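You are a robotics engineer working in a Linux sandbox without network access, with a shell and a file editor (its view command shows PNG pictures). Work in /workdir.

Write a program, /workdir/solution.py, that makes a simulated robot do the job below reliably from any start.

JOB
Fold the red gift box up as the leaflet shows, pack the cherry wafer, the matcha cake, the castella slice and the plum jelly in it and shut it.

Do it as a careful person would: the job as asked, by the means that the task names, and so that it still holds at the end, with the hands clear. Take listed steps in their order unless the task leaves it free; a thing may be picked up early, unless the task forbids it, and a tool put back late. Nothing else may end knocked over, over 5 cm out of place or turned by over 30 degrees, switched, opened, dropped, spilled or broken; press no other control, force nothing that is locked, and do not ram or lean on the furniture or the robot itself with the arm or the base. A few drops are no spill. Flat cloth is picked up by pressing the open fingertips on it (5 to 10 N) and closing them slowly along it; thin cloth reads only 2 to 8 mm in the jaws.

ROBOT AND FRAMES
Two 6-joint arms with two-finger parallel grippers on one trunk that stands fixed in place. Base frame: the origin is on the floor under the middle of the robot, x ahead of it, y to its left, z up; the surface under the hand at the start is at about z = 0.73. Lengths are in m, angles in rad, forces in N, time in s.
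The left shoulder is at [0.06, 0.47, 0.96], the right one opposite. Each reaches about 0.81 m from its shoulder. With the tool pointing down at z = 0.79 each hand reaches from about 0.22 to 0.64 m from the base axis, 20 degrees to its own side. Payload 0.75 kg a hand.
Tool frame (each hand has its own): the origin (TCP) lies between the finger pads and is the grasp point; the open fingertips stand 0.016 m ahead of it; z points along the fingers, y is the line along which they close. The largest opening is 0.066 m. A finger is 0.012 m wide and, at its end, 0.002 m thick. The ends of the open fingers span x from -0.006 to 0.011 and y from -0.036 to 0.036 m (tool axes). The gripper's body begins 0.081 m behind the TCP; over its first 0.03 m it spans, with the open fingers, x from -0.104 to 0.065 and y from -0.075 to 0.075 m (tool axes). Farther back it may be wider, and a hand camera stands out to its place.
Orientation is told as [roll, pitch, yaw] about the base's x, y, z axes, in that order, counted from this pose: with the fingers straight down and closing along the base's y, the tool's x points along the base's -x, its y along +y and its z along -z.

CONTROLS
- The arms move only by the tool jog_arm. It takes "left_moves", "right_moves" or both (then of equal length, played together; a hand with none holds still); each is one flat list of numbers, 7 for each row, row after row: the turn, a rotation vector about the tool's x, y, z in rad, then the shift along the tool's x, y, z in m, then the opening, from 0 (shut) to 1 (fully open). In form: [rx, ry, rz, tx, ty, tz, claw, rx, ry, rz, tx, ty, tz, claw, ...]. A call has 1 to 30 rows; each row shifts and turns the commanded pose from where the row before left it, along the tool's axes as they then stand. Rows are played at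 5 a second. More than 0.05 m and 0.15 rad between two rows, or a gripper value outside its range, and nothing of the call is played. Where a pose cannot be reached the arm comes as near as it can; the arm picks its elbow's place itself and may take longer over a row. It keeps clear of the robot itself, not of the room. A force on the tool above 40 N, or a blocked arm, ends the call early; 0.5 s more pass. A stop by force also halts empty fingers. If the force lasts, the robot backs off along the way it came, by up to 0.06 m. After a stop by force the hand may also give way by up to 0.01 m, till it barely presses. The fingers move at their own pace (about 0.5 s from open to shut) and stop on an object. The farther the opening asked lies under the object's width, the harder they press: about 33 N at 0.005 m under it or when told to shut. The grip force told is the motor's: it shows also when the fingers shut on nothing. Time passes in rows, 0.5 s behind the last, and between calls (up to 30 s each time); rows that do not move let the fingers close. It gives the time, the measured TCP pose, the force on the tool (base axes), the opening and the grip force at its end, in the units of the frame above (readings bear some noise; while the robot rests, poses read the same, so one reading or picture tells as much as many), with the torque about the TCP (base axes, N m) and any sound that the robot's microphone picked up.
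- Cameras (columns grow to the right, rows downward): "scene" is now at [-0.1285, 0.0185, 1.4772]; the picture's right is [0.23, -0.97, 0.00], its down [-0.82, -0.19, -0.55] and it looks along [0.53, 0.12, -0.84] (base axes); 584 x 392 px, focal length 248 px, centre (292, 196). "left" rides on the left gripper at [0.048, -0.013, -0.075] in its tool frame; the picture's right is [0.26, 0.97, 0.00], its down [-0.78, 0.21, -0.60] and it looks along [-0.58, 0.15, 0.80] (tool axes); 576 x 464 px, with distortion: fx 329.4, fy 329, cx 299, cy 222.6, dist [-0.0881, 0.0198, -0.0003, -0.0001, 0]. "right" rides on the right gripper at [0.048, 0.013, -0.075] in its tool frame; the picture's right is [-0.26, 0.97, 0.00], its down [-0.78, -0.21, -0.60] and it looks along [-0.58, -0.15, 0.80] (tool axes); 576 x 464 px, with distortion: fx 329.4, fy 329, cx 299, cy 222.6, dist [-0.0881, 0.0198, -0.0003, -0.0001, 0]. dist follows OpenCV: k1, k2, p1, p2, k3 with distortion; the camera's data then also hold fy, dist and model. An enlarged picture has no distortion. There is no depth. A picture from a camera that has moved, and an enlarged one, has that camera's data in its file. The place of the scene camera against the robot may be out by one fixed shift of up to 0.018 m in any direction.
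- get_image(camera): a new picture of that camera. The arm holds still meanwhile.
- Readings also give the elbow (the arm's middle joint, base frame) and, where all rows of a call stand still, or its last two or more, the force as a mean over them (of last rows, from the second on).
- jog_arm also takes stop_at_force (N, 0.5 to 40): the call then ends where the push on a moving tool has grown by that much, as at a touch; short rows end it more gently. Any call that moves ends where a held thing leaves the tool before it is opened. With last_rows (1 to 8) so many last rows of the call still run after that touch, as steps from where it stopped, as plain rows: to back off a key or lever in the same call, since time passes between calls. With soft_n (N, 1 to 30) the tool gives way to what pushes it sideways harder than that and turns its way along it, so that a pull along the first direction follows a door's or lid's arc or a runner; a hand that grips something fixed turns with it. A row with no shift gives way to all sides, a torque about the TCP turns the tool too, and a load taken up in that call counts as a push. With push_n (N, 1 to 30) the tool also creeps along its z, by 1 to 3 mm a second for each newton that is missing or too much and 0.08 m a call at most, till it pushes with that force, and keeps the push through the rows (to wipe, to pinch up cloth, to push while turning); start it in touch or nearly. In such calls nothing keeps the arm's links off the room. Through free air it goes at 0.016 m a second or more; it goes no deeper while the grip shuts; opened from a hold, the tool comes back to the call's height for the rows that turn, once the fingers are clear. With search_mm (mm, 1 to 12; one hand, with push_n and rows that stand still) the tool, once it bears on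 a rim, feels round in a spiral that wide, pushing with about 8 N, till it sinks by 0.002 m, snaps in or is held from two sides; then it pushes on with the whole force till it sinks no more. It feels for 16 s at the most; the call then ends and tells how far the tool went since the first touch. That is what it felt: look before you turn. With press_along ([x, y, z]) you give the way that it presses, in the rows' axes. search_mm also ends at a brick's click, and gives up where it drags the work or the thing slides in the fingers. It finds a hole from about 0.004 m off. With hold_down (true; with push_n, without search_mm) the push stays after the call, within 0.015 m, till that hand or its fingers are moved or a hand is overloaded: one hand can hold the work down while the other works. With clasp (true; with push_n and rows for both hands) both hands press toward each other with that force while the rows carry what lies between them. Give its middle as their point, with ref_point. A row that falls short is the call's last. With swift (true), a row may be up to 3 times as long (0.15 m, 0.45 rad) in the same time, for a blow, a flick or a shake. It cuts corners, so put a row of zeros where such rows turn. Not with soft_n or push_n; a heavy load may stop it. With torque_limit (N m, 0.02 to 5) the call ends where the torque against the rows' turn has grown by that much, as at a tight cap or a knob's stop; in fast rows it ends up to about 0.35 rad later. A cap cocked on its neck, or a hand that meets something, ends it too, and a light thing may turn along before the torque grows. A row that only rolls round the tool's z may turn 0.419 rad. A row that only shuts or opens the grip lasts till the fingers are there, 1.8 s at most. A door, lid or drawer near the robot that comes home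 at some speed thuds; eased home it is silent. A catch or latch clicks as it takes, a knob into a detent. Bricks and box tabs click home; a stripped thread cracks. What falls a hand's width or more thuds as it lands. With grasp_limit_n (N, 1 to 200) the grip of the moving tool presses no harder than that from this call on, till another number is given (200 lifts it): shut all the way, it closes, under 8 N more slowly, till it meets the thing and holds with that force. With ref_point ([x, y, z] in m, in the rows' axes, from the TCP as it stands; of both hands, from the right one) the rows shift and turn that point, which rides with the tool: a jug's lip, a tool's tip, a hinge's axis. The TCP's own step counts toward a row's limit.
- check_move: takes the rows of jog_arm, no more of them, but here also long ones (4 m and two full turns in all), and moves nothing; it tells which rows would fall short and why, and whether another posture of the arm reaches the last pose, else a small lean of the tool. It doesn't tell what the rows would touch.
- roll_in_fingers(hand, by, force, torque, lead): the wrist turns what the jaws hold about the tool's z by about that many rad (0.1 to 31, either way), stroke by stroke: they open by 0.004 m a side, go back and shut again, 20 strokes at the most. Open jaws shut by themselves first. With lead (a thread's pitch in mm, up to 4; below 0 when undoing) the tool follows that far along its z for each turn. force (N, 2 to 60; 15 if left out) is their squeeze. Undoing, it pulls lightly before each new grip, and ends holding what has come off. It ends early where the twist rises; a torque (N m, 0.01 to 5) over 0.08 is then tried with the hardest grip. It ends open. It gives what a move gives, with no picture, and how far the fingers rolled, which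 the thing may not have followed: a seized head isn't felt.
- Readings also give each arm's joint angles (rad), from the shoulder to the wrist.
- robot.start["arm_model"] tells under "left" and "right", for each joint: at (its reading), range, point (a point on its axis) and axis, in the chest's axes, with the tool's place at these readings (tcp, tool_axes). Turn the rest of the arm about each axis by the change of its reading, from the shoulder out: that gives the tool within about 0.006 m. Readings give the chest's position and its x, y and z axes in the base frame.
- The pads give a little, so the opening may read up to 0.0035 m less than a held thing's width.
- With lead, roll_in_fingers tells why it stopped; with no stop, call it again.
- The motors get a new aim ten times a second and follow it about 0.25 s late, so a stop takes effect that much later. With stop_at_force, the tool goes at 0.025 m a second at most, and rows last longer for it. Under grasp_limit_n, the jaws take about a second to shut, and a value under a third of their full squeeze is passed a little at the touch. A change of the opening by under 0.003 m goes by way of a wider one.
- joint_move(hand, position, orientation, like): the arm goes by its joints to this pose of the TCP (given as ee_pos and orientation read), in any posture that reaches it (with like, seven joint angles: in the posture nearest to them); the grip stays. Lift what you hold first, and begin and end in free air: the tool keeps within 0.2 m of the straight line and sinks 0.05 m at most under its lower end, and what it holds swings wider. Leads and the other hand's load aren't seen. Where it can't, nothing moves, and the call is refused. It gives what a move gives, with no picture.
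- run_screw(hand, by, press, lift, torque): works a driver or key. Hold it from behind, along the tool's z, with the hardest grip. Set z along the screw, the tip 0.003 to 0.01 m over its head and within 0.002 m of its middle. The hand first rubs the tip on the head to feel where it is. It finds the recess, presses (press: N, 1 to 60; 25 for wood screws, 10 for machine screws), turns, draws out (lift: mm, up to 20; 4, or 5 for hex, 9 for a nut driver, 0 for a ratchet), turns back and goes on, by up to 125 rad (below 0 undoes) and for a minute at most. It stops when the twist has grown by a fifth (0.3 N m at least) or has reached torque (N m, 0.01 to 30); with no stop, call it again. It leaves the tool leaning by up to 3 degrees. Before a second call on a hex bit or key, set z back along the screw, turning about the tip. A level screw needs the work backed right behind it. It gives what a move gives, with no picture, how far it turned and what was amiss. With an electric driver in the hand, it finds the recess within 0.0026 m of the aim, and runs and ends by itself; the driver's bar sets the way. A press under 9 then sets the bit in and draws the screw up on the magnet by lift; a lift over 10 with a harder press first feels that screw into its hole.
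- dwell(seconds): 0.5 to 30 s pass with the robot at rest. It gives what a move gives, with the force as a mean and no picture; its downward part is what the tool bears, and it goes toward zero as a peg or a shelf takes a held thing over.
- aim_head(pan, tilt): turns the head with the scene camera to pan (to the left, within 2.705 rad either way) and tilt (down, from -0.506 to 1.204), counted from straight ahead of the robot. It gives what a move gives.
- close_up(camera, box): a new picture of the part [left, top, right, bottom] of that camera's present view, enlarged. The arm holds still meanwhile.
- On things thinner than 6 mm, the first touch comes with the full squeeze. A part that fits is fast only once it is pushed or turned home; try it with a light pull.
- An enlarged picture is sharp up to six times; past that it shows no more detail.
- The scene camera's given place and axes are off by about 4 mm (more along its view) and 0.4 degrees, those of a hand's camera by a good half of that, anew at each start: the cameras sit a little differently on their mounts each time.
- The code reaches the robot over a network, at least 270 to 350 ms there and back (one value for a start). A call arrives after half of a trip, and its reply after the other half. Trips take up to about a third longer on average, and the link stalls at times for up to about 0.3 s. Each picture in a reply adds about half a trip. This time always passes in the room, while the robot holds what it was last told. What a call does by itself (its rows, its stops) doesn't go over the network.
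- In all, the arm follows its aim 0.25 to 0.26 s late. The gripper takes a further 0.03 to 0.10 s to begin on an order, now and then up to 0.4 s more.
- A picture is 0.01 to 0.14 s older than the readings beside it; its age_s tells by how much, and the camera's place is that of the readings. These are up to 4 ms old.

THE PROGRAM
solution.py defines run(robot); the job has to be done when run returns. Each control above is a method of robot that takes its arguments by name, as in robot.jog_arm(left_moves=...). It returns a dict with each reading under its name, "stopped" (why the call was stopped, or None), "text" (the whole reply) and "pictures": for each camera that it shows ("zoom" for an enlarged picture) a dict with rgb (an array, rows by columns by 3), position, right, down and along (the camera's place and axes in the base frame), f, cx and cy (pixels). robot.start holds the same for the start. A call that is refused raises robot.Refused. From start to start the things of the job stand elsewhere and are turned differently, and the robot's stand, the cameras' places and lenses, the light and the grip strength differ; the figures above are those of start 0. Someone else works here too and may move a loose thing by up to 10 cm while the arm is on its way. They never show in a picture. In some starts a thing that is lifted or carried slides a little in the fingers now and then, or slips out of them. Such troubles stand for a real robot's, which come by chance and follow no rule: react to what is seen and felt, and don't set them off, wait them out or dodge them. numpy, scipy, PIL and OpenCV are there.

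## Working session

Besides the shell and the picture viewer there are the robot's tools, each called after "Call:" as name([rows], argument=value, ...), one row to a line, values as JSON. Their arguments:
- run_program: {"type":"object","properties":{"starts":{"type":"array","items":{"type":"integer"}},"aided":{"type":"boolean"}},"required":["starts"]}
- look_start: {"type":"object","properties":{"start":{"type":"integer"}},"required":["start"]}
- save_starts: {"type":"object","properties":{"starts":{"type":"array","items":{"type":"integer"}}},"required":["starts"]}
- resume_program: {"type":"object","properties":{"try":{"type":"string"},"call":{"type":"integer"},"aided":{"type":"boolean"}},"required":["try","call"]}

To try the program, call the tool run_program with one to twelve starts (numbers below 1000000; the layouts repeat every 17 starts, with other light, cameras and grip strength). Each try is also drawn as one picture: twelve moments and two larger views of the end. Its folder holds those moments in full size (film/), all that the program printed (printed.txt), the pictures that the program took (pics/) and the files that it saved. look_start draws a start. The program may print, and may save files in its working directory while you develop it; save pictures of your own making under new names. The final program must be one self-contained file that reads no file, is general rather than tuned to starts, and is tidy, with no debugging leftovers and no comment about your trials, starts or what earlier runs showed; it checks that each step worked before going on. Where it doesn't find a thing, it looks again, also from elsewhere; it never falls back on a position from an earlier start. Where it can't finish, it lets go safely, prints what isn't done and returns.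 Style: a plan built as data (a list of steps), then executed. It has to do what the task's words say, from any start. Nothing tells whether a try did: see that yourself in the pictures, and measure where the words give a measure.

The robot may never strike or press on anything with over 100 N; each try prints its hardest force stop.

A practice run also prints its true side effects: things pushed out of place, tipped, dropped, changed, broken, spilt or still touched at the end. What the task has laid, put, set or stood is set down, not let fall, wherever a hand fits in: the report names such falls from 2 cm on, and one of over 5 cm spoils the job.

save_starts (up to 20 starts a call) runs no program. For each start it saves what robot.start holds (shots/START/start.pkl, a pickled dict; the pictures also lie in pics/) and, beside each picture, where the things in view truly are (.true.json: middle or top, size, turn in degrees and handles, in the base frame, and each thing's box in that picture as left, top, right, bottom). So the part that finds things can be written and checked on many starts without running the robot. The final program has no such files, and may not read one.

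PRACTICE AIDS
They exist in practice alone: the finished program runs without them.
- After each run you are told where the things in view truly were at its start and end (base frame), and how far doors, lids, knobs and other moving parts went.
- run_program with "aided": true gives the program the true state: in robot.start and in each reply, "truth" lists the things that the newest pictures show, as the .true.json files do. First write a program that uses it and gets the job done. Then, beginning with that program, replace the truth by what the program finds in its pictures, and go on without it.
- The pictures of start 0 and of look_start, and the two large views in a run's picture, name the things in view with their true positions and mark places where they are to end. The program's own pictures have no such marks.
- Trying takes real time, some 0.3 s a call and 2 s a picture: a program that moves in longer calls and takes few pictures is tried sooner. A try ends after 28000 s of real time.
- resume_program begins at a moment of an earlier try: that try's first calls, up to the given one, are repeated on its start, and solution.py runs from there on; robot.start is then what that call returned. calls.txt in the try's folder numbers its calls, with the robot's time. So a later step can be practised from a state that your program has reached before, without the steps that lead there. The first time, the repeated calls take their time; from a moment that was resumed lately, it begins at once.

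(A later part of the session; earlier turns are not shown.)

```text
truly, at the start (base frame, m): red gift box middle [0.496, 0.012, 0.731], turned -10.0 degrees; cherry wafer middle [0.578, 0.45, 0.743], turned 77.0 degrees; red gift box inside top [0.496, 0.014, 0.733], turned -10.0 degrees; matcha cake middle [0.46, -0.378, 0.743], turned 28.0 degrees; castella slice middle [0.481, 0.478, 0.743], turned 72.0 degrees; plum jelly middle [0.407, -0.293, 0.743], turned 37.0 degrees; red gift box left front ear middle [0.363, -0.074, 0.731], turned to -0.0 degrees (shut 90.0, open 0.0); red gift box left lid wing middle [0.428, 0.237, 0.731], turned to 0.0 degrees (shut 90.0, open 0.0); red gift box inner wall middle [0.468, -0.146, 0.731], turned to 0.0 degrees (shut 90.0, open 0.0); red gift box wall top middle [0.473, -0.119, 0.731], turned to -0.0 degrees (shut 90.0, open 0.0); red gift box front wall middle [0.477, -0.092, 0.731], turned to -0.0 degrees (shut 90.0, open 0.0); red gift box left side middle [0.382, 0.032, 0.731], turned to 0.0 degrees (shut 90.0, open 0.0); red gift box left back ear middle [0.4, 0.136, 0.731], turned to 0.0 degrees (shut 90.0, open 0.0); red gift box lid middle [0.531, 0.215, 0.731], turned to 0.0 degrees (shut 90.0, open 0.0); red gift box back wall middle [0.514, 0.116, 0.731], turned to -0.0 degrees (shut 90.0, open 0.0); red gift box lid flap middle [0.548, 0.31, 0.731], turned to 0.0 degrees (shut 90.0, open 0.0)
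truly, at the end (base frame, m): red gift box middle [0.321, 0.312, 0.731], turned 1.0 degrees; cherry wafer middle [0.283, 0.341, 0.742], turned 92.0 degrees; red gift box inside top [0.321, 0.314, 0.733], turned 1.0 degrees; matcha cake middle [0.282, 0.281, 0.742], turned 0.0 degrees; castella slice middle [0.483, 0.482, 0.743], turned 71.0 degrees; plum jelly middle [0.407, -0.296, 0.743], turned 37.0 degrees; red gift box left back ear middle [0.255, 0.389, 0.756], turned to 90.8 degrees (shut 90.0, open 0.0); red gift box right back ear middle [0.384, 0.391, 0.756], turned to 90.4 degrees (shut 90.0, open 0.0); red gift box back wall middle [0.319, 0.418, 0.731], turned to 0.0 degrees (shut 90.0, open 0.0); red gift box left lid wing middle [0.228, 0.52, 0.75], turned to 83.7 degrees (shut 90.0, open 0.0); red gift box left side middle [0.229, 0.31, 0.756], turned to 88.8 degrees (shut 90.0, open 0.0); red gift box lid middle [0.317, 0.518, 0.731], turned to -0.0 degrees (shut 90.0, open 0.0); red gift box right lid wing middle [0.401, 0.523, 0.75], turned to 98.9 degrees (shut 90.0, open 0.0); red gift box right side middle [0.413, 0.314, 0.756], turned to 89.6 degrees (shut 90.0, open 0.0); red gift box lid flap middle [0.315, 0.607, 0.747], turned to 51.1 degrees (shut 90.0, open 0.0); brown sweets tray middle [0.434, -0.336, 0.737], turned 32.0 degrees
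truly, parts that move: red gift box left front ear turns from 90 (shut) to 0 (open) degrees: -0 at the start, -45 to 147.4 on the way, 86.4 at the end; red gift box left lid wing turns from 90 (shut) to 0 (open) degrees: 0 at the start, 0 to 159.5 on the way, 83.7 at the end; red gift box inner wall turns from 90 (shut) to 0 (open) degrees: 0 at the start, 0 to 31.2 on the way, 13.9 at the end; red gift box wall top turns from 90 (shut) to 0 (open) degrees: -0 at the start, -0.2 to 121.3 on the way, 65.7 at the end; red gift box front wall turns from 90 (shut) to 0 (open) degrees: -0 at the start, -0.7 to 90 on the way, 33.3 at the end; red gift box left side turns from 90 (shut) to 0 (open) degrees: 0 at the start, -0.1 to 152.2 on the way, 88.8 at the end; red gift box left back ear turns from 90 (shut) to 0 (open) degrees: 0 at the start, -45.1 to 157.2 on the way, 90.8 at the end; red gift box lid turns from 90 (shut) to 0 (open) degrees: 0 at the start, -0.6 to 5 on the way, -0 at the end

start 73: the program ran to its end; ended at 1990 s after 730 calls; force stops 7, the hardest at 56 N; side effects: none; picture: runs/083_start73/film.png
truly, at the start (base frame, m): red gift box middle [0.482, 0.017, 0.731], turned 0.0 degrees; cherry wafer middle [0.461, 0.462, 0.743], turned -107.0 degrees; red gift box inside top [0.482, 0.018, 0.733], turned 0.0 degrees; matcha cake middle [0.464, -0.337, 0.743], turned 151.0 degrees; castella slice middle [0.555, 0.428, 0.743], turned -112.0 degrees; plum jelly middle [0.422, -0.428, 0.743], turned 160.0 degrees; red gift box left lid wing middle [0.376, 0.226, 0.731], turned to 0.0 degrees (shut 90.0, open 0.0); red gift box left back ear middle [0.366, 0.122, 0.731], turned to 0.0 degrees (shut 90.0, open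 0.0); red gift box lid middle [0.482, 0.223, 0.731], turned to 0.0 degrees (shut 90.0, open 0.0); red gift box back wall middle [0.482, 0.123, 0.731], turned to -0.0 degrees (shut 90.0, open 0.0); red gift box left front ear middle [0.366, -0.091, 0.731], turned to -0.0 degrees (shut 90.0, open 0.0); red gift box lid flap middle [0.482, 0.319, 0.731], turned to 0.0 degrees (shut 90.0, open 0.0); red gift box left side middle [0.366, 0.017, 0.731], turned to 0.0 degrees (shut 90.0, open 0.0); red gift box inner wall middle [0.482, -0.143, 0.731], turned to -0.0 degrees (shut 90.0, open 0.0); red gift box wall top middle [0.482, -0.116, 0.731], turned to -0.0 degrees (shut 90.0, open 0.0); red gift box front wall middle [0.482, -0.089, 0.731], turned to -0.0 degrees (shut 90.0, open 0.0)
truly, at the end (base frame, m): red gift box middle [0.452, 0.011, 0.731], turned -11.0 degrees; cherry wafer middle [0.42, 0.046, 0.742], turned -99.0 degrees; red gift box inside top [0.452, 0.012, 0.733], turned -11.0 degrees; matcha cake middle [0.412, -0.012, 0.742], turned 170.0 degrees; castella slice middle [0.488, 0.027, 0.742], turned 168.0 degrees; plum jelly middle [0.476, -0.031, 0.742], turned 172.0 degrees; brown sweets tray middle [0.443, -0.382, 0.737], turned 155.0 degrees; red gift box lid flap middle [0.502, 0.257, 0.851], turned to 71.8 degrees (shut 90.0, open 0.0); red gift box left lid wing middle [0.405, 0.207, 0.812], turned to 96.4 degrees (shut 90.0, open 0.0); black sweets tray middle [0.508, 0.445, 0.737], turned -110.0 degrees; red gift box lid middle [0.489, 0.196, 0.794], turned to -1.0 degrees (shut 90.0, open 0.0); red gift box right lid wing middle [0.572, 0.173, 0.812], turned to 92.9 degrees (shut 90.0, open 0.0); red gift box left back ear middle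 [0.404, 0.099, 0.756], turned to 91.5 degrees (shut 90.0, open 0.0); red gift box back wall middle [0.472, 0.111, 0.744], turned to 30.8 degrees (shut 90.0, open 0.0); red gift box wall top middle [0.437, -0.066, 0.78], turned to 89.7 degrees (shut 90.0, open 0.0); red gift box left front ear middle [0.375, -0.054, 0.756], turned to 89.6 degrees (shut 90.0, open 0.0)
truly, parts that move: red gift box left lid wing turns from 90 (shut) to 0 (open) degrees: 0 at the start, 0 to 163.3 on the way, 96.4 at the end; red gift box left back ear turns from 90 (shut) to 0 (open) degrees: 0 at the start, -41.1 to 157.8 on the way, 91.5 at the end; red gift box lid turns from 90 (shut) to 0 (open) degrees: 0 at the start, -9 to 11.5 on the way, -1 at the end; red gift box back wall turns from 90 (shut) to 0 (open) degrees: -0 at the start, -5.6 to 79.3 on the way, 30.8 at the end; red gift box left front ear turns from 90 (shut) to 0 (open) degrees: -0 at the start, -40.6 to 145.4 on the way, 89.6 at the end; red gift box lid flap turns from 90 (shut) to 0 (open) degrees: 0 at the start, 0 to 86.2 on the way, 71.8 at the end; red gift box left side turns from 90 (shut) to 0 (open) degrees: 0 at the start, -0.2 to 151.4 on the way, 89.2 at the end; red gift box inner wall turns from 90 (shut) to 0 (open) degrees: -0 at the start, -0 to 109.9 on the way, 89.4 at the end

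start 75: the program ran to its end; ended at 2041 s after 780 calls; force stops 8, the hardest at 61 N; side effects: none; picture: runs/083_start75/film.png
truly, at the start (base frame, m): red gift box middle [0.454, 0.147, 0.731], turned -176.0 degrees; cherry wafer middle [0.346, 0.446, 0.743], turned -55.0 degrees; red gift box inside top [0.454, 0.145, 0.733], turned -176.0 degrees; matcha cake middle [0.466, -0.293, 0.743], turned 177.0 degrees; castella slice middle [0.431, 0.498, 0.743], turned -60.0 degrees; plum jelly middle [0.468, -0.393, 0.743], turned -174.0 degrees; red gift box right front ear middle [0.331, 0.246, 0.731], turned to -0.0 degrees (shut 90.0, open 0.0); red gift box inner wall middle [0.443, 0.307, 0.731], turned to -0.0 degrees (shut 90.0, open 0.0); red gift box wall top middle [0.445, 0.28, 0.731], turned to -0.0 degrees (shut 90.0, open 0.0); red gift box front wall middle [0.447, 0.253, 0.731], turned to -0.0 degrees (shut 90.0, open 0.0); red gift box right lid wing middle [0.363, -0.069, 0.731], turned to 0.0 degrees (shut 90.0, open 0.0); red gift box right back ear middle [0.346, 0.034, 0.731], turned to 0.0 degrees (shut 90.0, open 0.0); black sweets tray middle [0.389, 0.472, 0.737], turned -58.0 degrees; red gift box right side middle [0.338, 0.139, 0.731], turned to 0.0 degrees (shut 90.0, open 0.0); red gift box lid middle [0.468, -0.059, 0.731], turned to 0.0 degrees (shut 90.0, open 0.0); red gift box left front ear middle [0.562, 0.262, 0.731], turned to -0.0 degrees (shut 90.0, open 0.0)
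truly, at the end (base frame, m): red gift box middle [0.333, -0.113, 0.731], turned 179.0 degrees; cherry wafer middle [0.302, -0.078, 0.742], turned -1.0 degrees; red gift box inside top [0.333, -0.114, 0.733], turned 179.0 degrees; matcha cake middle [0.3, -0.14, 0.742], turned 179.0 degrees; castella slice middle [0.371, -0.087, 0.742], turned -1.0 degrees; plum jelly middle [0.37, -0.147, 0.742], turned 177.0 degrees; red gift box lid flap middle [0.327, -0.366, 0.853], turned to 62.7 degrees (shut 90.0, open 0.0); red gift box right lid wing middle [0.244, -0.293, 0.813], turned to 97.1 degrees (shut 90.0, open 0.0); red gift box lid middle [0.329, -0.301, 0.795], turned to -0.8 degrees (shut 90.0, open 0.0); red gift box left lid wing middle [0.414, -0.297, 0.813], turned to 94.6 degrees (shut 90.0, open 0.0); black sweets tray middle [0.389, 0.472, 0.737], turned -58.0 degrees; brown sweets tray middle [0.467, -0.344, 0.737], turned -179.0 degrees; red gift box back wall middle [0.331, -0.215, 0.744], turned to 31.2 degrees (shut 90.0, open 0.0); red gift box right back ear middle [0.267, -0.189, 0.755], turned to 91.4 degrees (shut 90.0, open 0.0); red gift box left back ear middle [0.395, -0.193, 0.755], turned to 89.1 degrees (shut 90.0, open 0.0); red gift box right side middle [0.242, -0.11, 0.756], turned to 90.4 degrees (shut 90.0, open 0.0)
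truly, parts that move: red gift box right front ear turns from 90 (shut) to 0 (open) degrees: -0 at the start, -61.4 to 147 on the way, 89.6 at the end; red gift box inner wall turns from 90 (shut) to 0 (open) degrees: -0 at the start, -0 to 106.6 on the way, 91.9 at the end; red gift box wall top turns from 90 (shut) to 0 (open) degrees: -0 at the start, -0.4 to 90.2 on the way, 87.3 at the end; red gift box front wall turns from 90 (shut) to 0 (open) degrees: -0 at the start, -0.1 to 90.5 on the way, 89.4 at the end; red gift box right lid wing turns from 90 (shut) to 0 (open) degrees: 0 at the start, 0 to 164.4 on the way, 97.1 at the end; red gift box right back ear turns from 90 (shut) to 0 (open) degrees: 0 at the start, -61.3 to 157.5 on the way, 91.4 at the end; red gift box right side turns from 90 (shut) to 0 (open) degrees: 0 at the start, -0.1 to 155.5 on the way, 90.4 at the end; red gift box lid turns from 90 (shut) to 0 (open) degrees: 0 at the start, -5.6 to 9.4 on the way, -0.8 at the end

start 76: the program ran to its end; ended at 1677 s after 653 calls; force stops 0; side effects: none; picture: runs/083_start76/film.png
truly, at the start (base frame, m): red gift box middle [0.443, 0.129, 0.731], turned 177.0 degrees; cherry wafer middle [0.333, 0.535, 0.743], turned -61.0 degrees; red gift box inside top [0.443, 0.128, 0.733], turned 177.0 degrees; matcha cake middle [0.47, -0.29, 0.743], turned 77.0 degrees; castella slice middle [0.423, 0.578, 0.743], turned -66.0 degrees; plum jelly middle [0.371, -0.274, 0.743], turned 86.0 degrees; red gift box inner wall middle [0.45, 0.289, 0.731], turned to -0.0 degrees (shut 90.0, open 0.0); red gift box right front ear middle [0.332, 0.242, 0.731], turned to -0.0 degrees (shut 90.0, open 0.0); red gift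 box wall top middle [0.449, 0.262, 0.731], turned to -0.0 degrees (shut 90.0, open 0.0); red gift box front wall middle [0.447, 0.235, 0.731], turned to -0.0 degrees (shut 90.0, open 0.0); red gift box right lid wing middle [0.328, -0.075, 0.731], turned to 0.0 degrees (shut 90.0, open 0.0); red gift box right side middle [0.327, 0.135, 0.731], turned to 0.0 degrees (shut 90.0, open 0.0); red gift box right back ear middle [0.323, 0.029, 0.731], turned to 0.0 degrees (shut 90.0, open 0.0); red gift box left front ear middle [0.563, 0.231, 0.731], turned to -0.0 degrees (shut 90.0, open 0.0); red gift box lid middle [0.433, -0.077, 0.731], turned to 0.0 degrees (shut 90.0, open 0.0); red gift box back wall middle [0.438, 0.024, 0.731], turned to -0.0 degrees (shut 90.0, open 0.0)
truly, at the end (base frame, m): red gift box middle [0.37, 0.124, 0.731], turned -153.0 degrees; cherry wafer middle [0.323, 0.14, 0.742], turned 19.0 degrees; matcha cake middle [0.354, 0.079, 0.742], turned 27.0 degrees; castella slice middle [0.389, 0.164, 0.742], turned 26.0 degrees; black sweets tray middle [0.378, 0.557, 0.737], turned -64.0 degrees; brown sweets tray middle [0.42, -0.282, 0.737], turned 81.0 degrees; red gift box wall top middle [0.334, 0.194, 0.78], turned to 87.3 degrees (shut 90.0, open 0.0); red gift box front wall middle [0.333, 0.197, 0.756], turned to 89.4 degrees (shut 90.0, open 0.0); red gift box inner wall middle [0.336, 0.191, 0.756], turned to 91.9 degrees (shut 90.0, open 0.0); red gift box lid flap middle [0.338, 0.187, 0.753], turned to 84.7 degrees (shut 90.0, open 0.0); red gift box left side middle [0.451, 0.165, 0.756], turned to 90.1 degrees (shut 90.0, open 0.0); red gift box lid middle [0.373, 0.118, 0.776], turned to 94.9 degrees (shut 90.0, open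 0.0); red gift box right side middle [0.288, 0.083, 0.756], turned to 89.7 degrees (shut 90.0, open 0.0); red gift box right lid wing middle [0.294, 0.081, 0.758], turned to 89.8 degrees (shut 90.0, open 0.0)
truly, parts that move: red gift box inner wall turns from 90 (shut) to 0 (open) degrees: -0 at the start, -0 to 108.8 on the way, 91.9 at the end; red gift box right front ear turns from 90 (shut) to 0 (open) degrees: -0 at the start, -61.1 to 146 on the way, 89.6 at the end; red gift box wall top turns from 90 (shut) to 0 (open) degrees: -0 at the start, -0.9 to 98 on the way, 87.3 at the end; red gift box front wall turns from 90 (shut) to 0 (open) degrees: -0 at the start, -0.6 to 90.6 on the way, 89.4 at the end; red gift box right lid wing turns from 90 (shut) to 0 (open) degrees: 0 at the start, 0 to 163.9 on the way, 89.8 at the end; red gift box right side turns from 90 (shut) to 0 (open) degrees: 0 at the start, -0.1 to 155.9 on the way, 89.7 at the end; red gift box right back ear turns from 90 (shut) to 0 (open) degrees: 0 at the start, -62.8 to 158.1 on the way, 89.6 at the end; red gift box left front ear turns from 90 (shut) to 0 (open) degrees: -0 at the start, -35.4 to 147.2 on the way, 89.6 at the end

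start 77: the program ran to its end; ended at 2089 s after 806 calls; force stops 0; side effects: none; picture: runs/083_start77/film.png
truly, at the start (base frame, m): red gift box middle [0.469, -0.018, 0.731], turned -158.0 degrees; cherry wafer middle [0.405, 0.279, 0.743], turned -22.0 degrees; red gift box inside top [0.47, -0.019, 0.733], turned -158.0 degrees; matcha cake middle [0.345, -0.562, 0.743], turned -15.0 degrees; castella slice middle [0.447, 0.37, 0.743], turned -27.0 degrees; plum jelly middle [0.364, -0.464, 0.743], turned -6.0 degrees; red gift box right front ear middle [0.322, 0.04, 0.731], turned to -0.0 degrees (shut 90.0, open 0.0); red gift box inner wall middle [0.41, 0.131, 0.731], turned to -0.0 degrees (shut 90.0, open 0.0); red gift box wall top middle [0.42, 0.106, 0.731], turned to -0.0 degrees (shut 90.0, open 0.0); red gift box front wall middle [0.43, 0.081, 0.731], turned to -0.0 degrees (shut 90.0, open 0.0); red gift box right side middle [0.361, -0.06, 0.731], turned to 0.0 degrees (shut 90.0, open 0.0); red gift box right back ear middle [0.4, -0.158, 0.731], turned to 0.0 degrees (shut 90.0, open 0.0); red gift box right lid wing middle [0.448, -0.251, 0.731], turned to 0.0 degrees (shut 90.0, open 0.0); red gift box left front ear middle [0.537, 0.124, 0.731], turned to -0.0 degrees (shut 90.0, open 0.0); red gift box back wall middle [0.508, -0.116, 0.731], turned to -0.0 degrees (shut 90.0, open 0.0); black sweets tray middle [0.426, 0.324, 0.737], turned -25.0 degrees
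truly, at the end (base frame, m): red gift box middle [0.446, 0.001, 0.731], turned 164.0 degrees; cherry wafer middle [0.419, 0.046, 0.742], turned -15.0 degrees; red gift box inside top [0.445, -0.001, 0.733], turned 164.0 degrees; matcha cake middle [0.401, -0.021, 0.742], turned -16.0 degrees; castella slice middle [0.486, 0.017, 0.742], turned -16.0 degrees; plum jelly middle [0.467, -0.048, 0.742], turned -14.0 degrees; brown sweets tray middle [0.354, -0.513, 0.737], turned -11.0 degrees; black sweets tray middle [0.426, 0.324, 0.737], turned -25.0 degrees; red gift box lid middle [0.423, -0.08, 0.841], turned to 57.9 degrees (shut 90.0, open 0.0); red gift box lid flap middle [0.431, -0.05, 0.932], turned to -6.0 degrees (shut 90.0, open 0.0); red gift box right lid wing middle [0.345, -0.039, 0.838], turned to 92.7 degrees (shut 90.0, open 0.0); red gift box back wall middle [0.419, -0.092, 0.751], turned to 52.6 degrees (shut 90.0, open 0.0); red gift box right back ear middle [0.362, -0.058, 0.756], turned to 88.2 degrees (shut 90.0, open 0.0); red gift box wall top middle [0.467, 0.076, 0.78], turned to 87.8 degrees (shut 90.0, open 0.0); red gift box front wall middle [0.468, 0.079, 0.756], turned to 89.4 degrees (shut 90.0, open 0.0)
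truly, parts that move: red gift box right front ear turns from 90 (shut) to 0 (open) degrees: -0 at the start, -55.6 to 145.6 on the way, 89.6 at the end; red gift box inner wall turns from 90 (shut) to 0 (open) degrees: -0 at the start, -0 to 105.2 on the way, 91.3 at the end; red gift box wall top turns from 90 (shut) to 0 (open) degrees: -0 at the start, -0.3 to 98.2 on the way, 87.8 at the end; red gift box front wall turns from 90 (shut) to 0 (open) degrees: -0 at the start, -0.6 to 90.5 on the way, 89.4 at the end; red gift box right side turns from 90 (shut) to 0 (open) degrees: 0 at the start, -0.2 to 153.8 on the way, 89.4 at the end; red gift box right back ear turns from 90 (shut) to 0 (open) degrees: 0 at the start, -55.6 to 157.8 on the way, 88.2 at the end; red gift box right lid wing turns from 90 (shut) to 0 (open) degrees: 0 at the start, 0 to 164.5 on the way, 92.7 at the end; red gift box left front ear turns from 90 (shut) to 0 (open) degrees: -0 at the start, -69.1 to 145.8 on the way, 89.6 at the end

start 79: the program ran to its end; ended at 2044 s after 777 calls; force stops 8, the hardest at 53 N; side effects: none; picture: runs/083_start79/film.png
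truly, at the start (base frame, m): red gift box middle [0.451, 0.027, 0.732], turned 175.0 degrees; cherry wafer middle [0.449, 0.45, 0.743], turned -114.0 degrees; red gift box inside top [0.451, 0.025, 0.733], turned 175.0 degrees; matcha cake middle [0.41, -0.464, 0.743], turned 18.0 degrees; castella slice middle [0.539, 0.405, 0.743], turned -119.0 degrees; plum jelly middle [0.372, -0.371, 0.743], turned 27.0 degrees; red gift box right front ear middle [0.345, 0.144, 0.732], turned to -0.0 degrees (shut 90.0, open 0.0); red gift box wall top middle [0.463, 0.16, 0.731], turned to 0.0 degrees (shut 90.0, open 0.0); red gift box inner wall middle [0.465, 0.186, 0.731], turned to 0.0 degrees (shut 90.0, open 0.0); red gift box front wall middle [0.46, 0.132, 0.732], turned to -0.0 degrees (shut 90.0, open 0.0); red gift box right side middle [0.336, 0.037, 0.732], turned to -0.0 degrees (shut 90.0, open 0.0); red gift box right lid wing middle [0.327, -0.172, 0.732], turned to 0.0 degrees (shut 90.0, open 0.0); red gift box left front ear middle [0.576, 0.124, 0.732], turned to -0.0 degrees (shut 90.0, open 0.0); red gift box right back ear middle [0.326, -0.067, 0.731], turned to 0.0 degrees (shut 90.0, open 0.0); red gift box lid middle [0.432, -0.179, 0.732], turned to -0.0 degrees (shut 90.0, open 0.0); red gift box back wall middle [0.441, -0.078, 0.732], turned to 0.0 degrees (shut 90.0, open 0.0)
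truly, at the end (base frame, m): red gift box middle [0.398, 0.059, 0.731], turned -157.0 degrees; cherry wafer middle [0.35, 0.074, 0.742], turned -67.0 degrees; red gift box inside top [0.398, 0.057, 0.733], turned -157.0 degrees; matcha cake middle [0.373, 0.021, 0.742], turned 21.0 degrees; castella slice middle [0.417, 0.095, 0.742], turned -156.0 degrees; plum jelly middle [0.44, 0.044, 0.742], turned 28.0 degrees; brown sweets tray middle [0.391, -0.418, 0.737], turned 22.0 degrees; black sweets tray middle [0.494, 0.428, 0.737], turned -117.0 degrees; red gift box right lid wing middle [0.394, -0.15, 0.802], turned to 93.8 degrees (shut 90.0, open 0.0); red gift box lid flap middle [0.504, -0.187, 0.827], turned to 65.8 degrees (shut 90.0, open 0.0); red gift box wall top middle [0.367, 0.131, 0.78], turned to 84.3 degrees (shut 90.0, open 0.0); red gift box front wall middle [0.365, 0.134, 0.756], turned to 89.4 degrees (shut 90.0, open 0.0); red gift box inner wall middle [0.368, 0.127, 0.757], turned to 94.8 degrees (shut 90.0, open 0.0); red gift box lid middle [0.474, -0.118, 0.784], turned to -19.7 degrees (shut 90.0, open 0.0); red gift box left side middle [0.481, 0.095, 0.756], turned to 91.3 degrees (shut 90.0, open 0.0); folded orange t-shirt middle [0.47, -0.411, 0.559], turned -89.0 degrees
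truly, parts that move: red gift box right front ear turns from 90 (shut) to 0 (open) degrees: -0 at the start, -39.2 to 146.3 on the way, 89.6 at the end; red gift box wall top turns from 90 (shut) to 0 (open) degrees: 0 at the start, -0.4 to 88.9 on the way, 84.3 at the end; red gift box inner wall turns from 90 (shut) to 0 (open) degrees: 0 at the start, 0 to 117.2 on the way, 94.8 at the end; red gift box front wall turns from 90 (shut) to 0 (open) degrees: -0 at the start, -0.8 to 90.5 on the way, 89.4 at the end; red gift box right side turns from 90 (shut) to 0 (open) degrees: -0 at the start, -0.1 to 151 on the way, 89.2 at the end; red gift box right lid wing turns from 90 (shut) to 0 (open) degrees: 0 at the start, 0 to 163.7 on the way, 93.8 at the end; red gift box left front ear turns from 90 (shut) to 0 (open) degrees: -0 at the start, -72.3 to 147.2 on the way, 89.6 at the end; red gift box right back ear turns from 90 (shut) to 0 (open) degrees: 0 at the start, -39.7 to 157.1 on the way, 91.9 at the end
```

```bash
cd /workdir; cat lg.sh sm.sh; for s in 63 65 66 73; do echo "=== $s"; n=$(grep -n "== raise the back" runs/083_start$s/log.txt | head -1 | cut -d: -f1); ./lg.sh 083_start$s $n $((n+22)) 260; done
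```

```text
#!/bin/bash
# lg.sh RUNDIRGLOB [from] [to] [width]: compact log
d=$(ls -d /workdir/runs/$1* | tail -1); sed 's/np\.int64//g;s/np\.float64//g;s/box \[[^]]*\] -*[0-9]* tilt 0;*//;s/front wall/fw/g;s/wall top/wt/g;s/inner wall \([0-9-]\)/iw \1/g;s/front ear \([0-9-]\)/fe \1/g;s/back ear \([0-9-]\)/be \1/g;s/lid wing/wing/g;s/  */ /g' $d/log.txt | sed -n "${2:-1},${3:-\$}p" | cut -c1-${4:-150}
#!/bin/bash
# summary of runs: sm.sh first_run_number [last]
for d in /workdir/runs/*; do n=$(basename $d); k=$((10#${n%%_*})); if [ $k -ge $1 ] && [ $k -le ${2:-999} ]; then
echo "--- $n: $(grep -c '^==' $d/log.txt) steps, last: $(grep '^==' $d/log.txt | tail -1 | cut -c1-50)"; grep -nE '^(Could|GAVE|END|FAULT|Trace|Stopped|The box|[A-Za-z]*Error)' $d/log.txt | cut -c1-${3:-150}; fi; done
=== 63
== raise the back wall 1483 #571 plum j [0.419, -0.085, 0.742] -83 tilt 0; wt 93.8; Lwing 95.2; iw 85.3 
 place 24.8 -> 0.4 [ 0.38 0.08 -25.002]
 slide ('near side', 0, -1, 15, 'left') 0.0
LOC [379. 79. -25.] mis 0.003 err [-0.9 -0.4 0.1] iw 85+6
 staged 0.0 [('r', 'far side', -30, 1, 30), ('l', -30, 1, 15)]
flap 1534 #586 r lag [-1.7 -1.4 -0.2] w1.7 l lag [ 0.9 -0.1 -1.2] w1.8 plum j [0.398, 0.036, 0.742] -115 tilt 0; lid flap 51.9; wt 93.8; iw 85.4; Lwing 95.2 
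held 1548 #589 r lag [-1.7 -0.2 0.2] w1.8 l lag [4. 1.4 2.2] w1.8 box [0.384, 0.085, 0.733] -26 tilt 1; plum j [0.399, 0.038, 0.743] -115 tilt 1; lid flap 51.7; wt 93.7; iw 85.4; lid 8.3; Lwing 95.2; back wall 90.4 
LOC [379. 82. -25.] mis 0.016 err [-0.6 0.7 -0.1] iw 85+6 *bw 42+1 *lid 0-1
LOC [379. 83. -25.] mis 0.016 err [-0.4 1.3 0. ] iw 85+6 *bw 42-0 *lid 0+2 *flap 53-1 *ns 90-1 *nbe 93+1 *nw 95-2 *fs 90-0 *fbe 90+2 *fw 96+2
LOC [379. 82. -26.] mis 0.016 err [-0.5 0.9 -0.5] iw 85+6 *bw 42-5 *lid 0+6 *flap 53-1 *ns 90-0 *nbe 93+1 *nw 95-1 *fs 90-1 *fbe 90+1 *fw 96+1
== shut the lid 1564 #601 plum j [0.398, 0.037, 0.742] -114 tilt 0; Lwing 95.2; back wall 42 
 place 2.4 -> 2.0 [ 0.38 0.06 -15.001]
 staged 2.4 [('l', 1, 0), ('r', -1, 20)]
 crossing right [ 0.92 -0.14 2.44 -0.89 0.34 0.01] [ 0.84 0.33 2.1 -1.53 -0.33 -0.07]
 crossed [ 0.84 0.33 2.12 -1.52 -0.33 -0.08]
FAULT stopped in row 15 (left hand): the arm was blocked; the commanded pose is now the measured one
 crossing right [ 0.83 0.32 2.09 -1.54 -0.34 -0.08] [ 0.92 -0.13 2.44 -0.89 0.34 0.01]
 crossed [ 0.92 -0.12 2.44 -0.9 0.34 0.01]
LOC [386. 68. -27.] mis 0.019 err [-0.7 -0.4 -0.3] *bw 39-1 *lid 8+1 flap 57-1
LOC [386. 68. -28.] mis 0.019 err [-0.8 0.5 -0.9] *bw 39-6 *lid 8+7 *flap 57-2 *ns 90-1 *nbe 93+1 *nw 95-0 *fs 90-0 *fbe 90+1 *fw 96+1
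LOC [386. 68. -28.] mis 0.019 err [-0.8 0.5 -0.9] *bw 39-6 *lid 8+7 *flap 57-2 *ns 90-1 *nbe 93+1 *nw 95-0 *fs 90-0 *fbe 90+1 *fw 96+1
Could not yet shut the lid: a move ended early (stopped in row 15 (left hand): the arm was blocked; the commanded pose is now the measured one).
== shut the lid 1625 #622 plum j [0.405, 0.026, 0.742] -117 tilt 0; lid flap 57.3; lid 7.9; Lbe 92.9; back wall 39.4 
=== 65
== raise the back wall 1587 #579 plum j [0.407, -0.083, 0.742] -173 tilt 0; wt 91.2; iw 87.9 
 place 25.6 -> 0.3 [ 0.4 -0.02 -35.003]
 slide ('near side', 40, -1, 15, 'left') 0.0
LOC [401. -23. -34.] mis 0.002 err [-0.1 0.2 -0. ] 
 staged 0.0 [('r', 'far side', -30, 1, 15), ('l', -30, 1, 30)]
flap 1640 #594 r lag [-2.2 1.6 -1.9] w1.9 l lag [ 0.7 0.1 -0.1] w2.0 plum j [0.403, -0.072, 0.742] 146 tilt 0; lid flap 51.9; wt 91.2; iw 88 
held 1654 #597 r lag [-1.1 0. -2. ] w2.3 l lag [ 5.8 20.9 6.4] w2.4 box [0.39, -0.025, 0.736] -30 tilt 3; plum j [0.402, -0.076, 0.745] 150 tilt 3; lid flap 60.1; Rside 91.6; wt 91.1; iw 88; lid 10.2; Rbe 89.3; Rwing 101.2; back wall 80.6 
LOC [398. -25. -32.] mis 0.014 err [ 0.4 -0.3 -0.4] *bw 37-4 *lid 0+4
== shut the lid 1673 #605 plum j [0.403, -0.075, 0.742] 148 tilt 0; Lwing 97; wt 91.1; iw 88 
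 place 7.6 -> 5.7 [ 0.38 -0.02 -10.001]
 slide ('near side', -40, 1, -15, 'left') 0.0
LOC [384. -20. -9.] mis 0.004 err [ 3.4 -0.7 0.1] lid -0+5
 place 5.5 -> 5.5 [ 0.38 -0.02 -10.001]
 staged 5.5 [('l', 1, 0), ('r', 1, -20)]
FAULT stopped in row 6 (left hand): the force on the tool passed its limit at 40 N (the readings are from after the stop); the commanded pose is now the measured one
LOC [390. -6. -9.] mis 0.003 err [ 4.2 -0.9 -0. ] *bw 37-8 *lid 0+8 ns 89-6
Could not yet shut the lid: a move ended early (stopped in row 6 (left hand): the force on the tool passed its limit at 40 N (the readings are from after the stop); the commanded pose is now the measured one).
== shut the lid 1735 #629 plum j [0.408, -0.05, 0.742] 171 tilt 0; Lwing 97; Rwing 97.2; wt 90.6; back wall 36.9 
 place 7.7 -> 7.7 [ 0.4 -0.02 -5. ]
 staged 7.7 [('l', 1, 0), ('r', 1, 0)]
FAULT stopped in row 6 (left hand): the force on the tool passed its limit at 44 N (the readings are from after the stop); the commanded pose is now the measured one
LOC [395. 5. -9.] mis 0.004 err [ 5.2 -1.2 -0.1] *bw 37-12 *lid 0+12 ns 89-7 fs 90+6
Could not yet shut the lid: a move ended early (stopped in row 6 (left hand): the force on the tool passed its limit at 44 N (the readings are from after the stop); the commanded pose is now the measured one).
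=== 66
== raise the back wall 1591 #604 plum j [0.425, -0.066, 0.742] 12 tilt 0; Lwing 96.3; wt 93.2; iw 85.9 
 place 35.1 -> 1.3 [ 0.38 -0.02 -35.003]
 via 9.8 0.4 [ 0.38 -0.08 -10.001]
 slide ('near side', 40, -1, 15, 'left') 0.0
LOC [384. -75. -9.] mis 0.002 err [-1. -0.1 -0.1] iw 86+5
 place 20.2 -> 0.7 [ 0.38 -0.02 -35.003]
 slide ('near side', 0, 1, -15, 'left') 0.0
LOC [383. -19. -34.] mis 0.002 err [-1.6 -0.5 -0.2] 
 staged 0.5 [('r', 'far side', -30, 1, 15), ('l', -30, 1, 30)]
flap 1667 #628 r lag [2.7 0.2 1. ] w2.2 l lag [-0.8 0.5 0.3] w2.1 plum j [0.395, -0.071, 0.742] -34 tilt 0; lid flap 53.7; wt 93.1; iw 86; Lwing 96.3 
held 1681 #631 r lag [ 3.9 -0.6 0.9] w2.3 l lag [ 6.6 19.5 6.4] w1.8 box [0.385, -0.025, 0.735] -32 tilt 2; plum j [0.395, -0.074, 0.745] -32 tilt 2; lid flap 61.6; wt 93.1; iw 86; Lwing 96.3; lid 10; Rwing 100.5 
LOC [386. -19. -33.] mis 0.024 err [ 0.1 1.4 -0.2] *bw 37-3 *lid 0+6
LOC [386. -18. -33.] mis 0.025 err [-0. 2.5 0.2] *bw 37+4 *lid 0-2 *flap 53+2 *ns 90-1 *nbe 92+4 *nw 96-4 *fs 91-1 *fbe 90+4 *fw 97+4
LOC [387. -18. -33.] mis 0.027 err [0.6 2.3 0.1] *bw 37+5 *lid 0-2 *flap 53+0 *ns 90-1 *nbe 92+5 *nw 96-5 *fs 91+0 *fbe 90+4 *fw 97+5
== shut the lid 1699 #643 plum j [0.396, -0.073, 0.742] -33 tilt 0; Lwing 96.3; lid flap 53.1; wt 93.1; iw 86; Lbe 92.4 
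 place 7.8 -> 4.2 [ 0.34 -0.02 -5. ]
 slide ('far side', 0, 1, 15, 'right') 0.0
LOC [344. -21. -6.] mis 0.003 err [-0.5 0.4 -0.3] lid -0+3
 place 4.3 -> 4.0 [ 0.34 -0.02 -5. ]
 staged 4.3 [('l', 1, 0), ('r', 1, -20)]
FAULT stopped in row 6 (left hand): the force on the tool passed its limit at 41 N (the readings are from after the stop); the commanded pose is now the measured one
LOC [365. -17. -11.] mis 0.002 err [-0.9 -1.2 -0.5] *bw 35-7 *lid -44+9
Could not yet shut the lid: a move ended early (stopped in row 6 (left hand): the force on the tool passed its limit at 41 N (the readings are from after the stop); the commanded pose is now the measured one).
=== 73
== raise the back wall 1463 #537 plum j [0.383, -0.068, 0.742] -169 tilt 0; wt 93.3; iw 85.8 
 place 33.7 -> 0.5 [ 0.38 -0.04 -35.003]
 slide ('far side', -40, 1, 15, 'right') 0.0
LOC [379. -40. -34.] mis 0.001 err [ 0.4 -0.2 0.2] iw 86+5
 staged 0.2 [('r', 'far side', -30, 1, 15), ('l', -30, 1, 30)]
flap 1515 #552 r lag [-2.8 1.8 -0.1] w1.8 l lag [-0.7 -0.7 -0.8] w2.0 plum j [0.388, -0.085, 0.742] 149 tilt 0; lid flap 47.5; wt 93.2; iw 86 
held 1530 #555 r lag [ 2.9 0.6 -0.4] w1.9 l lag [10.2 23.6 6.4] w2.3 box [0.382, -0.044, 0.737] -32 tilt 3; plum j [0.391, -0.092, 0.746] 152 tilt 3; Rside 91.6; lid flap 57.9; wt 93.1; iw 86; lid 11.5; Rbe 89.2; Rwing 99.7; back wall 79.2 
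LOC [380. -44. -32.] mis 0.016 err [ 1.4 -0.1 0.6] *bw 36-5 *lid 0+7
LOC [380. -42. -34.] mis 0.015 err [ 1.2 1.7 -0.5] *bw 36-6 *lid 0+7 *flap 49+3 *ns 90-1 *nbe 92+2 *nw 96+1 *fs 90-0 *fbe 89+4 *fw 93-2
== shut the lid 1546 #565 plum j [0.391, -0.09, 0.742] 151 tilt 0; lid flap 49; wt 93.1; iw 86.1; Lbe 91.9 
 place 9.1 -> 7.2 [ 0.34 -0.04 -15.001]
 slide ('far side', 0, 1, 15, 'right') 0.0
LOC [342. -42. -16.] mis 0.002 err [ 0. -0.7 -0.1] bw 35-4 lid -0+5
 place 7.1 -> 7.1 [ 0.34 -0.04 -15.001]
 staged 7.1 [('l', 1, 0), ('r', 1, -20)]
FAULT stopped in row 16 (left hand): the arm was blocked; the commanded pose is now the measured one
LOC [373. -60. -24.] mis 0.010 err [ 0.1 -1.8 -0.3] *bw 35-3 *lid -0+1 flap 70+1
Could not yet shut the lid: a move ended early (stopped in row 16 (left hand): the arm was blocked; the commanded pose is now the measured one).
== shut the lid 1618 #588 plum j [0.395, -0.1, 0.742] 159 tilt 0; lid flap 70.4; wt 90.6; iw 88.6 
 place 9.9 -> 9.0 [ 0.36 -0.06 -10.001]
 slide ('near side', 0, 1, -15, 'left') 0.0
LOC [363. -61. -10.] mis 0.001 err [ 0.4 -1.2 -0. ] 
 place 8.9 -> 8.9 [ 0.36 -0.06 -10.001]
```

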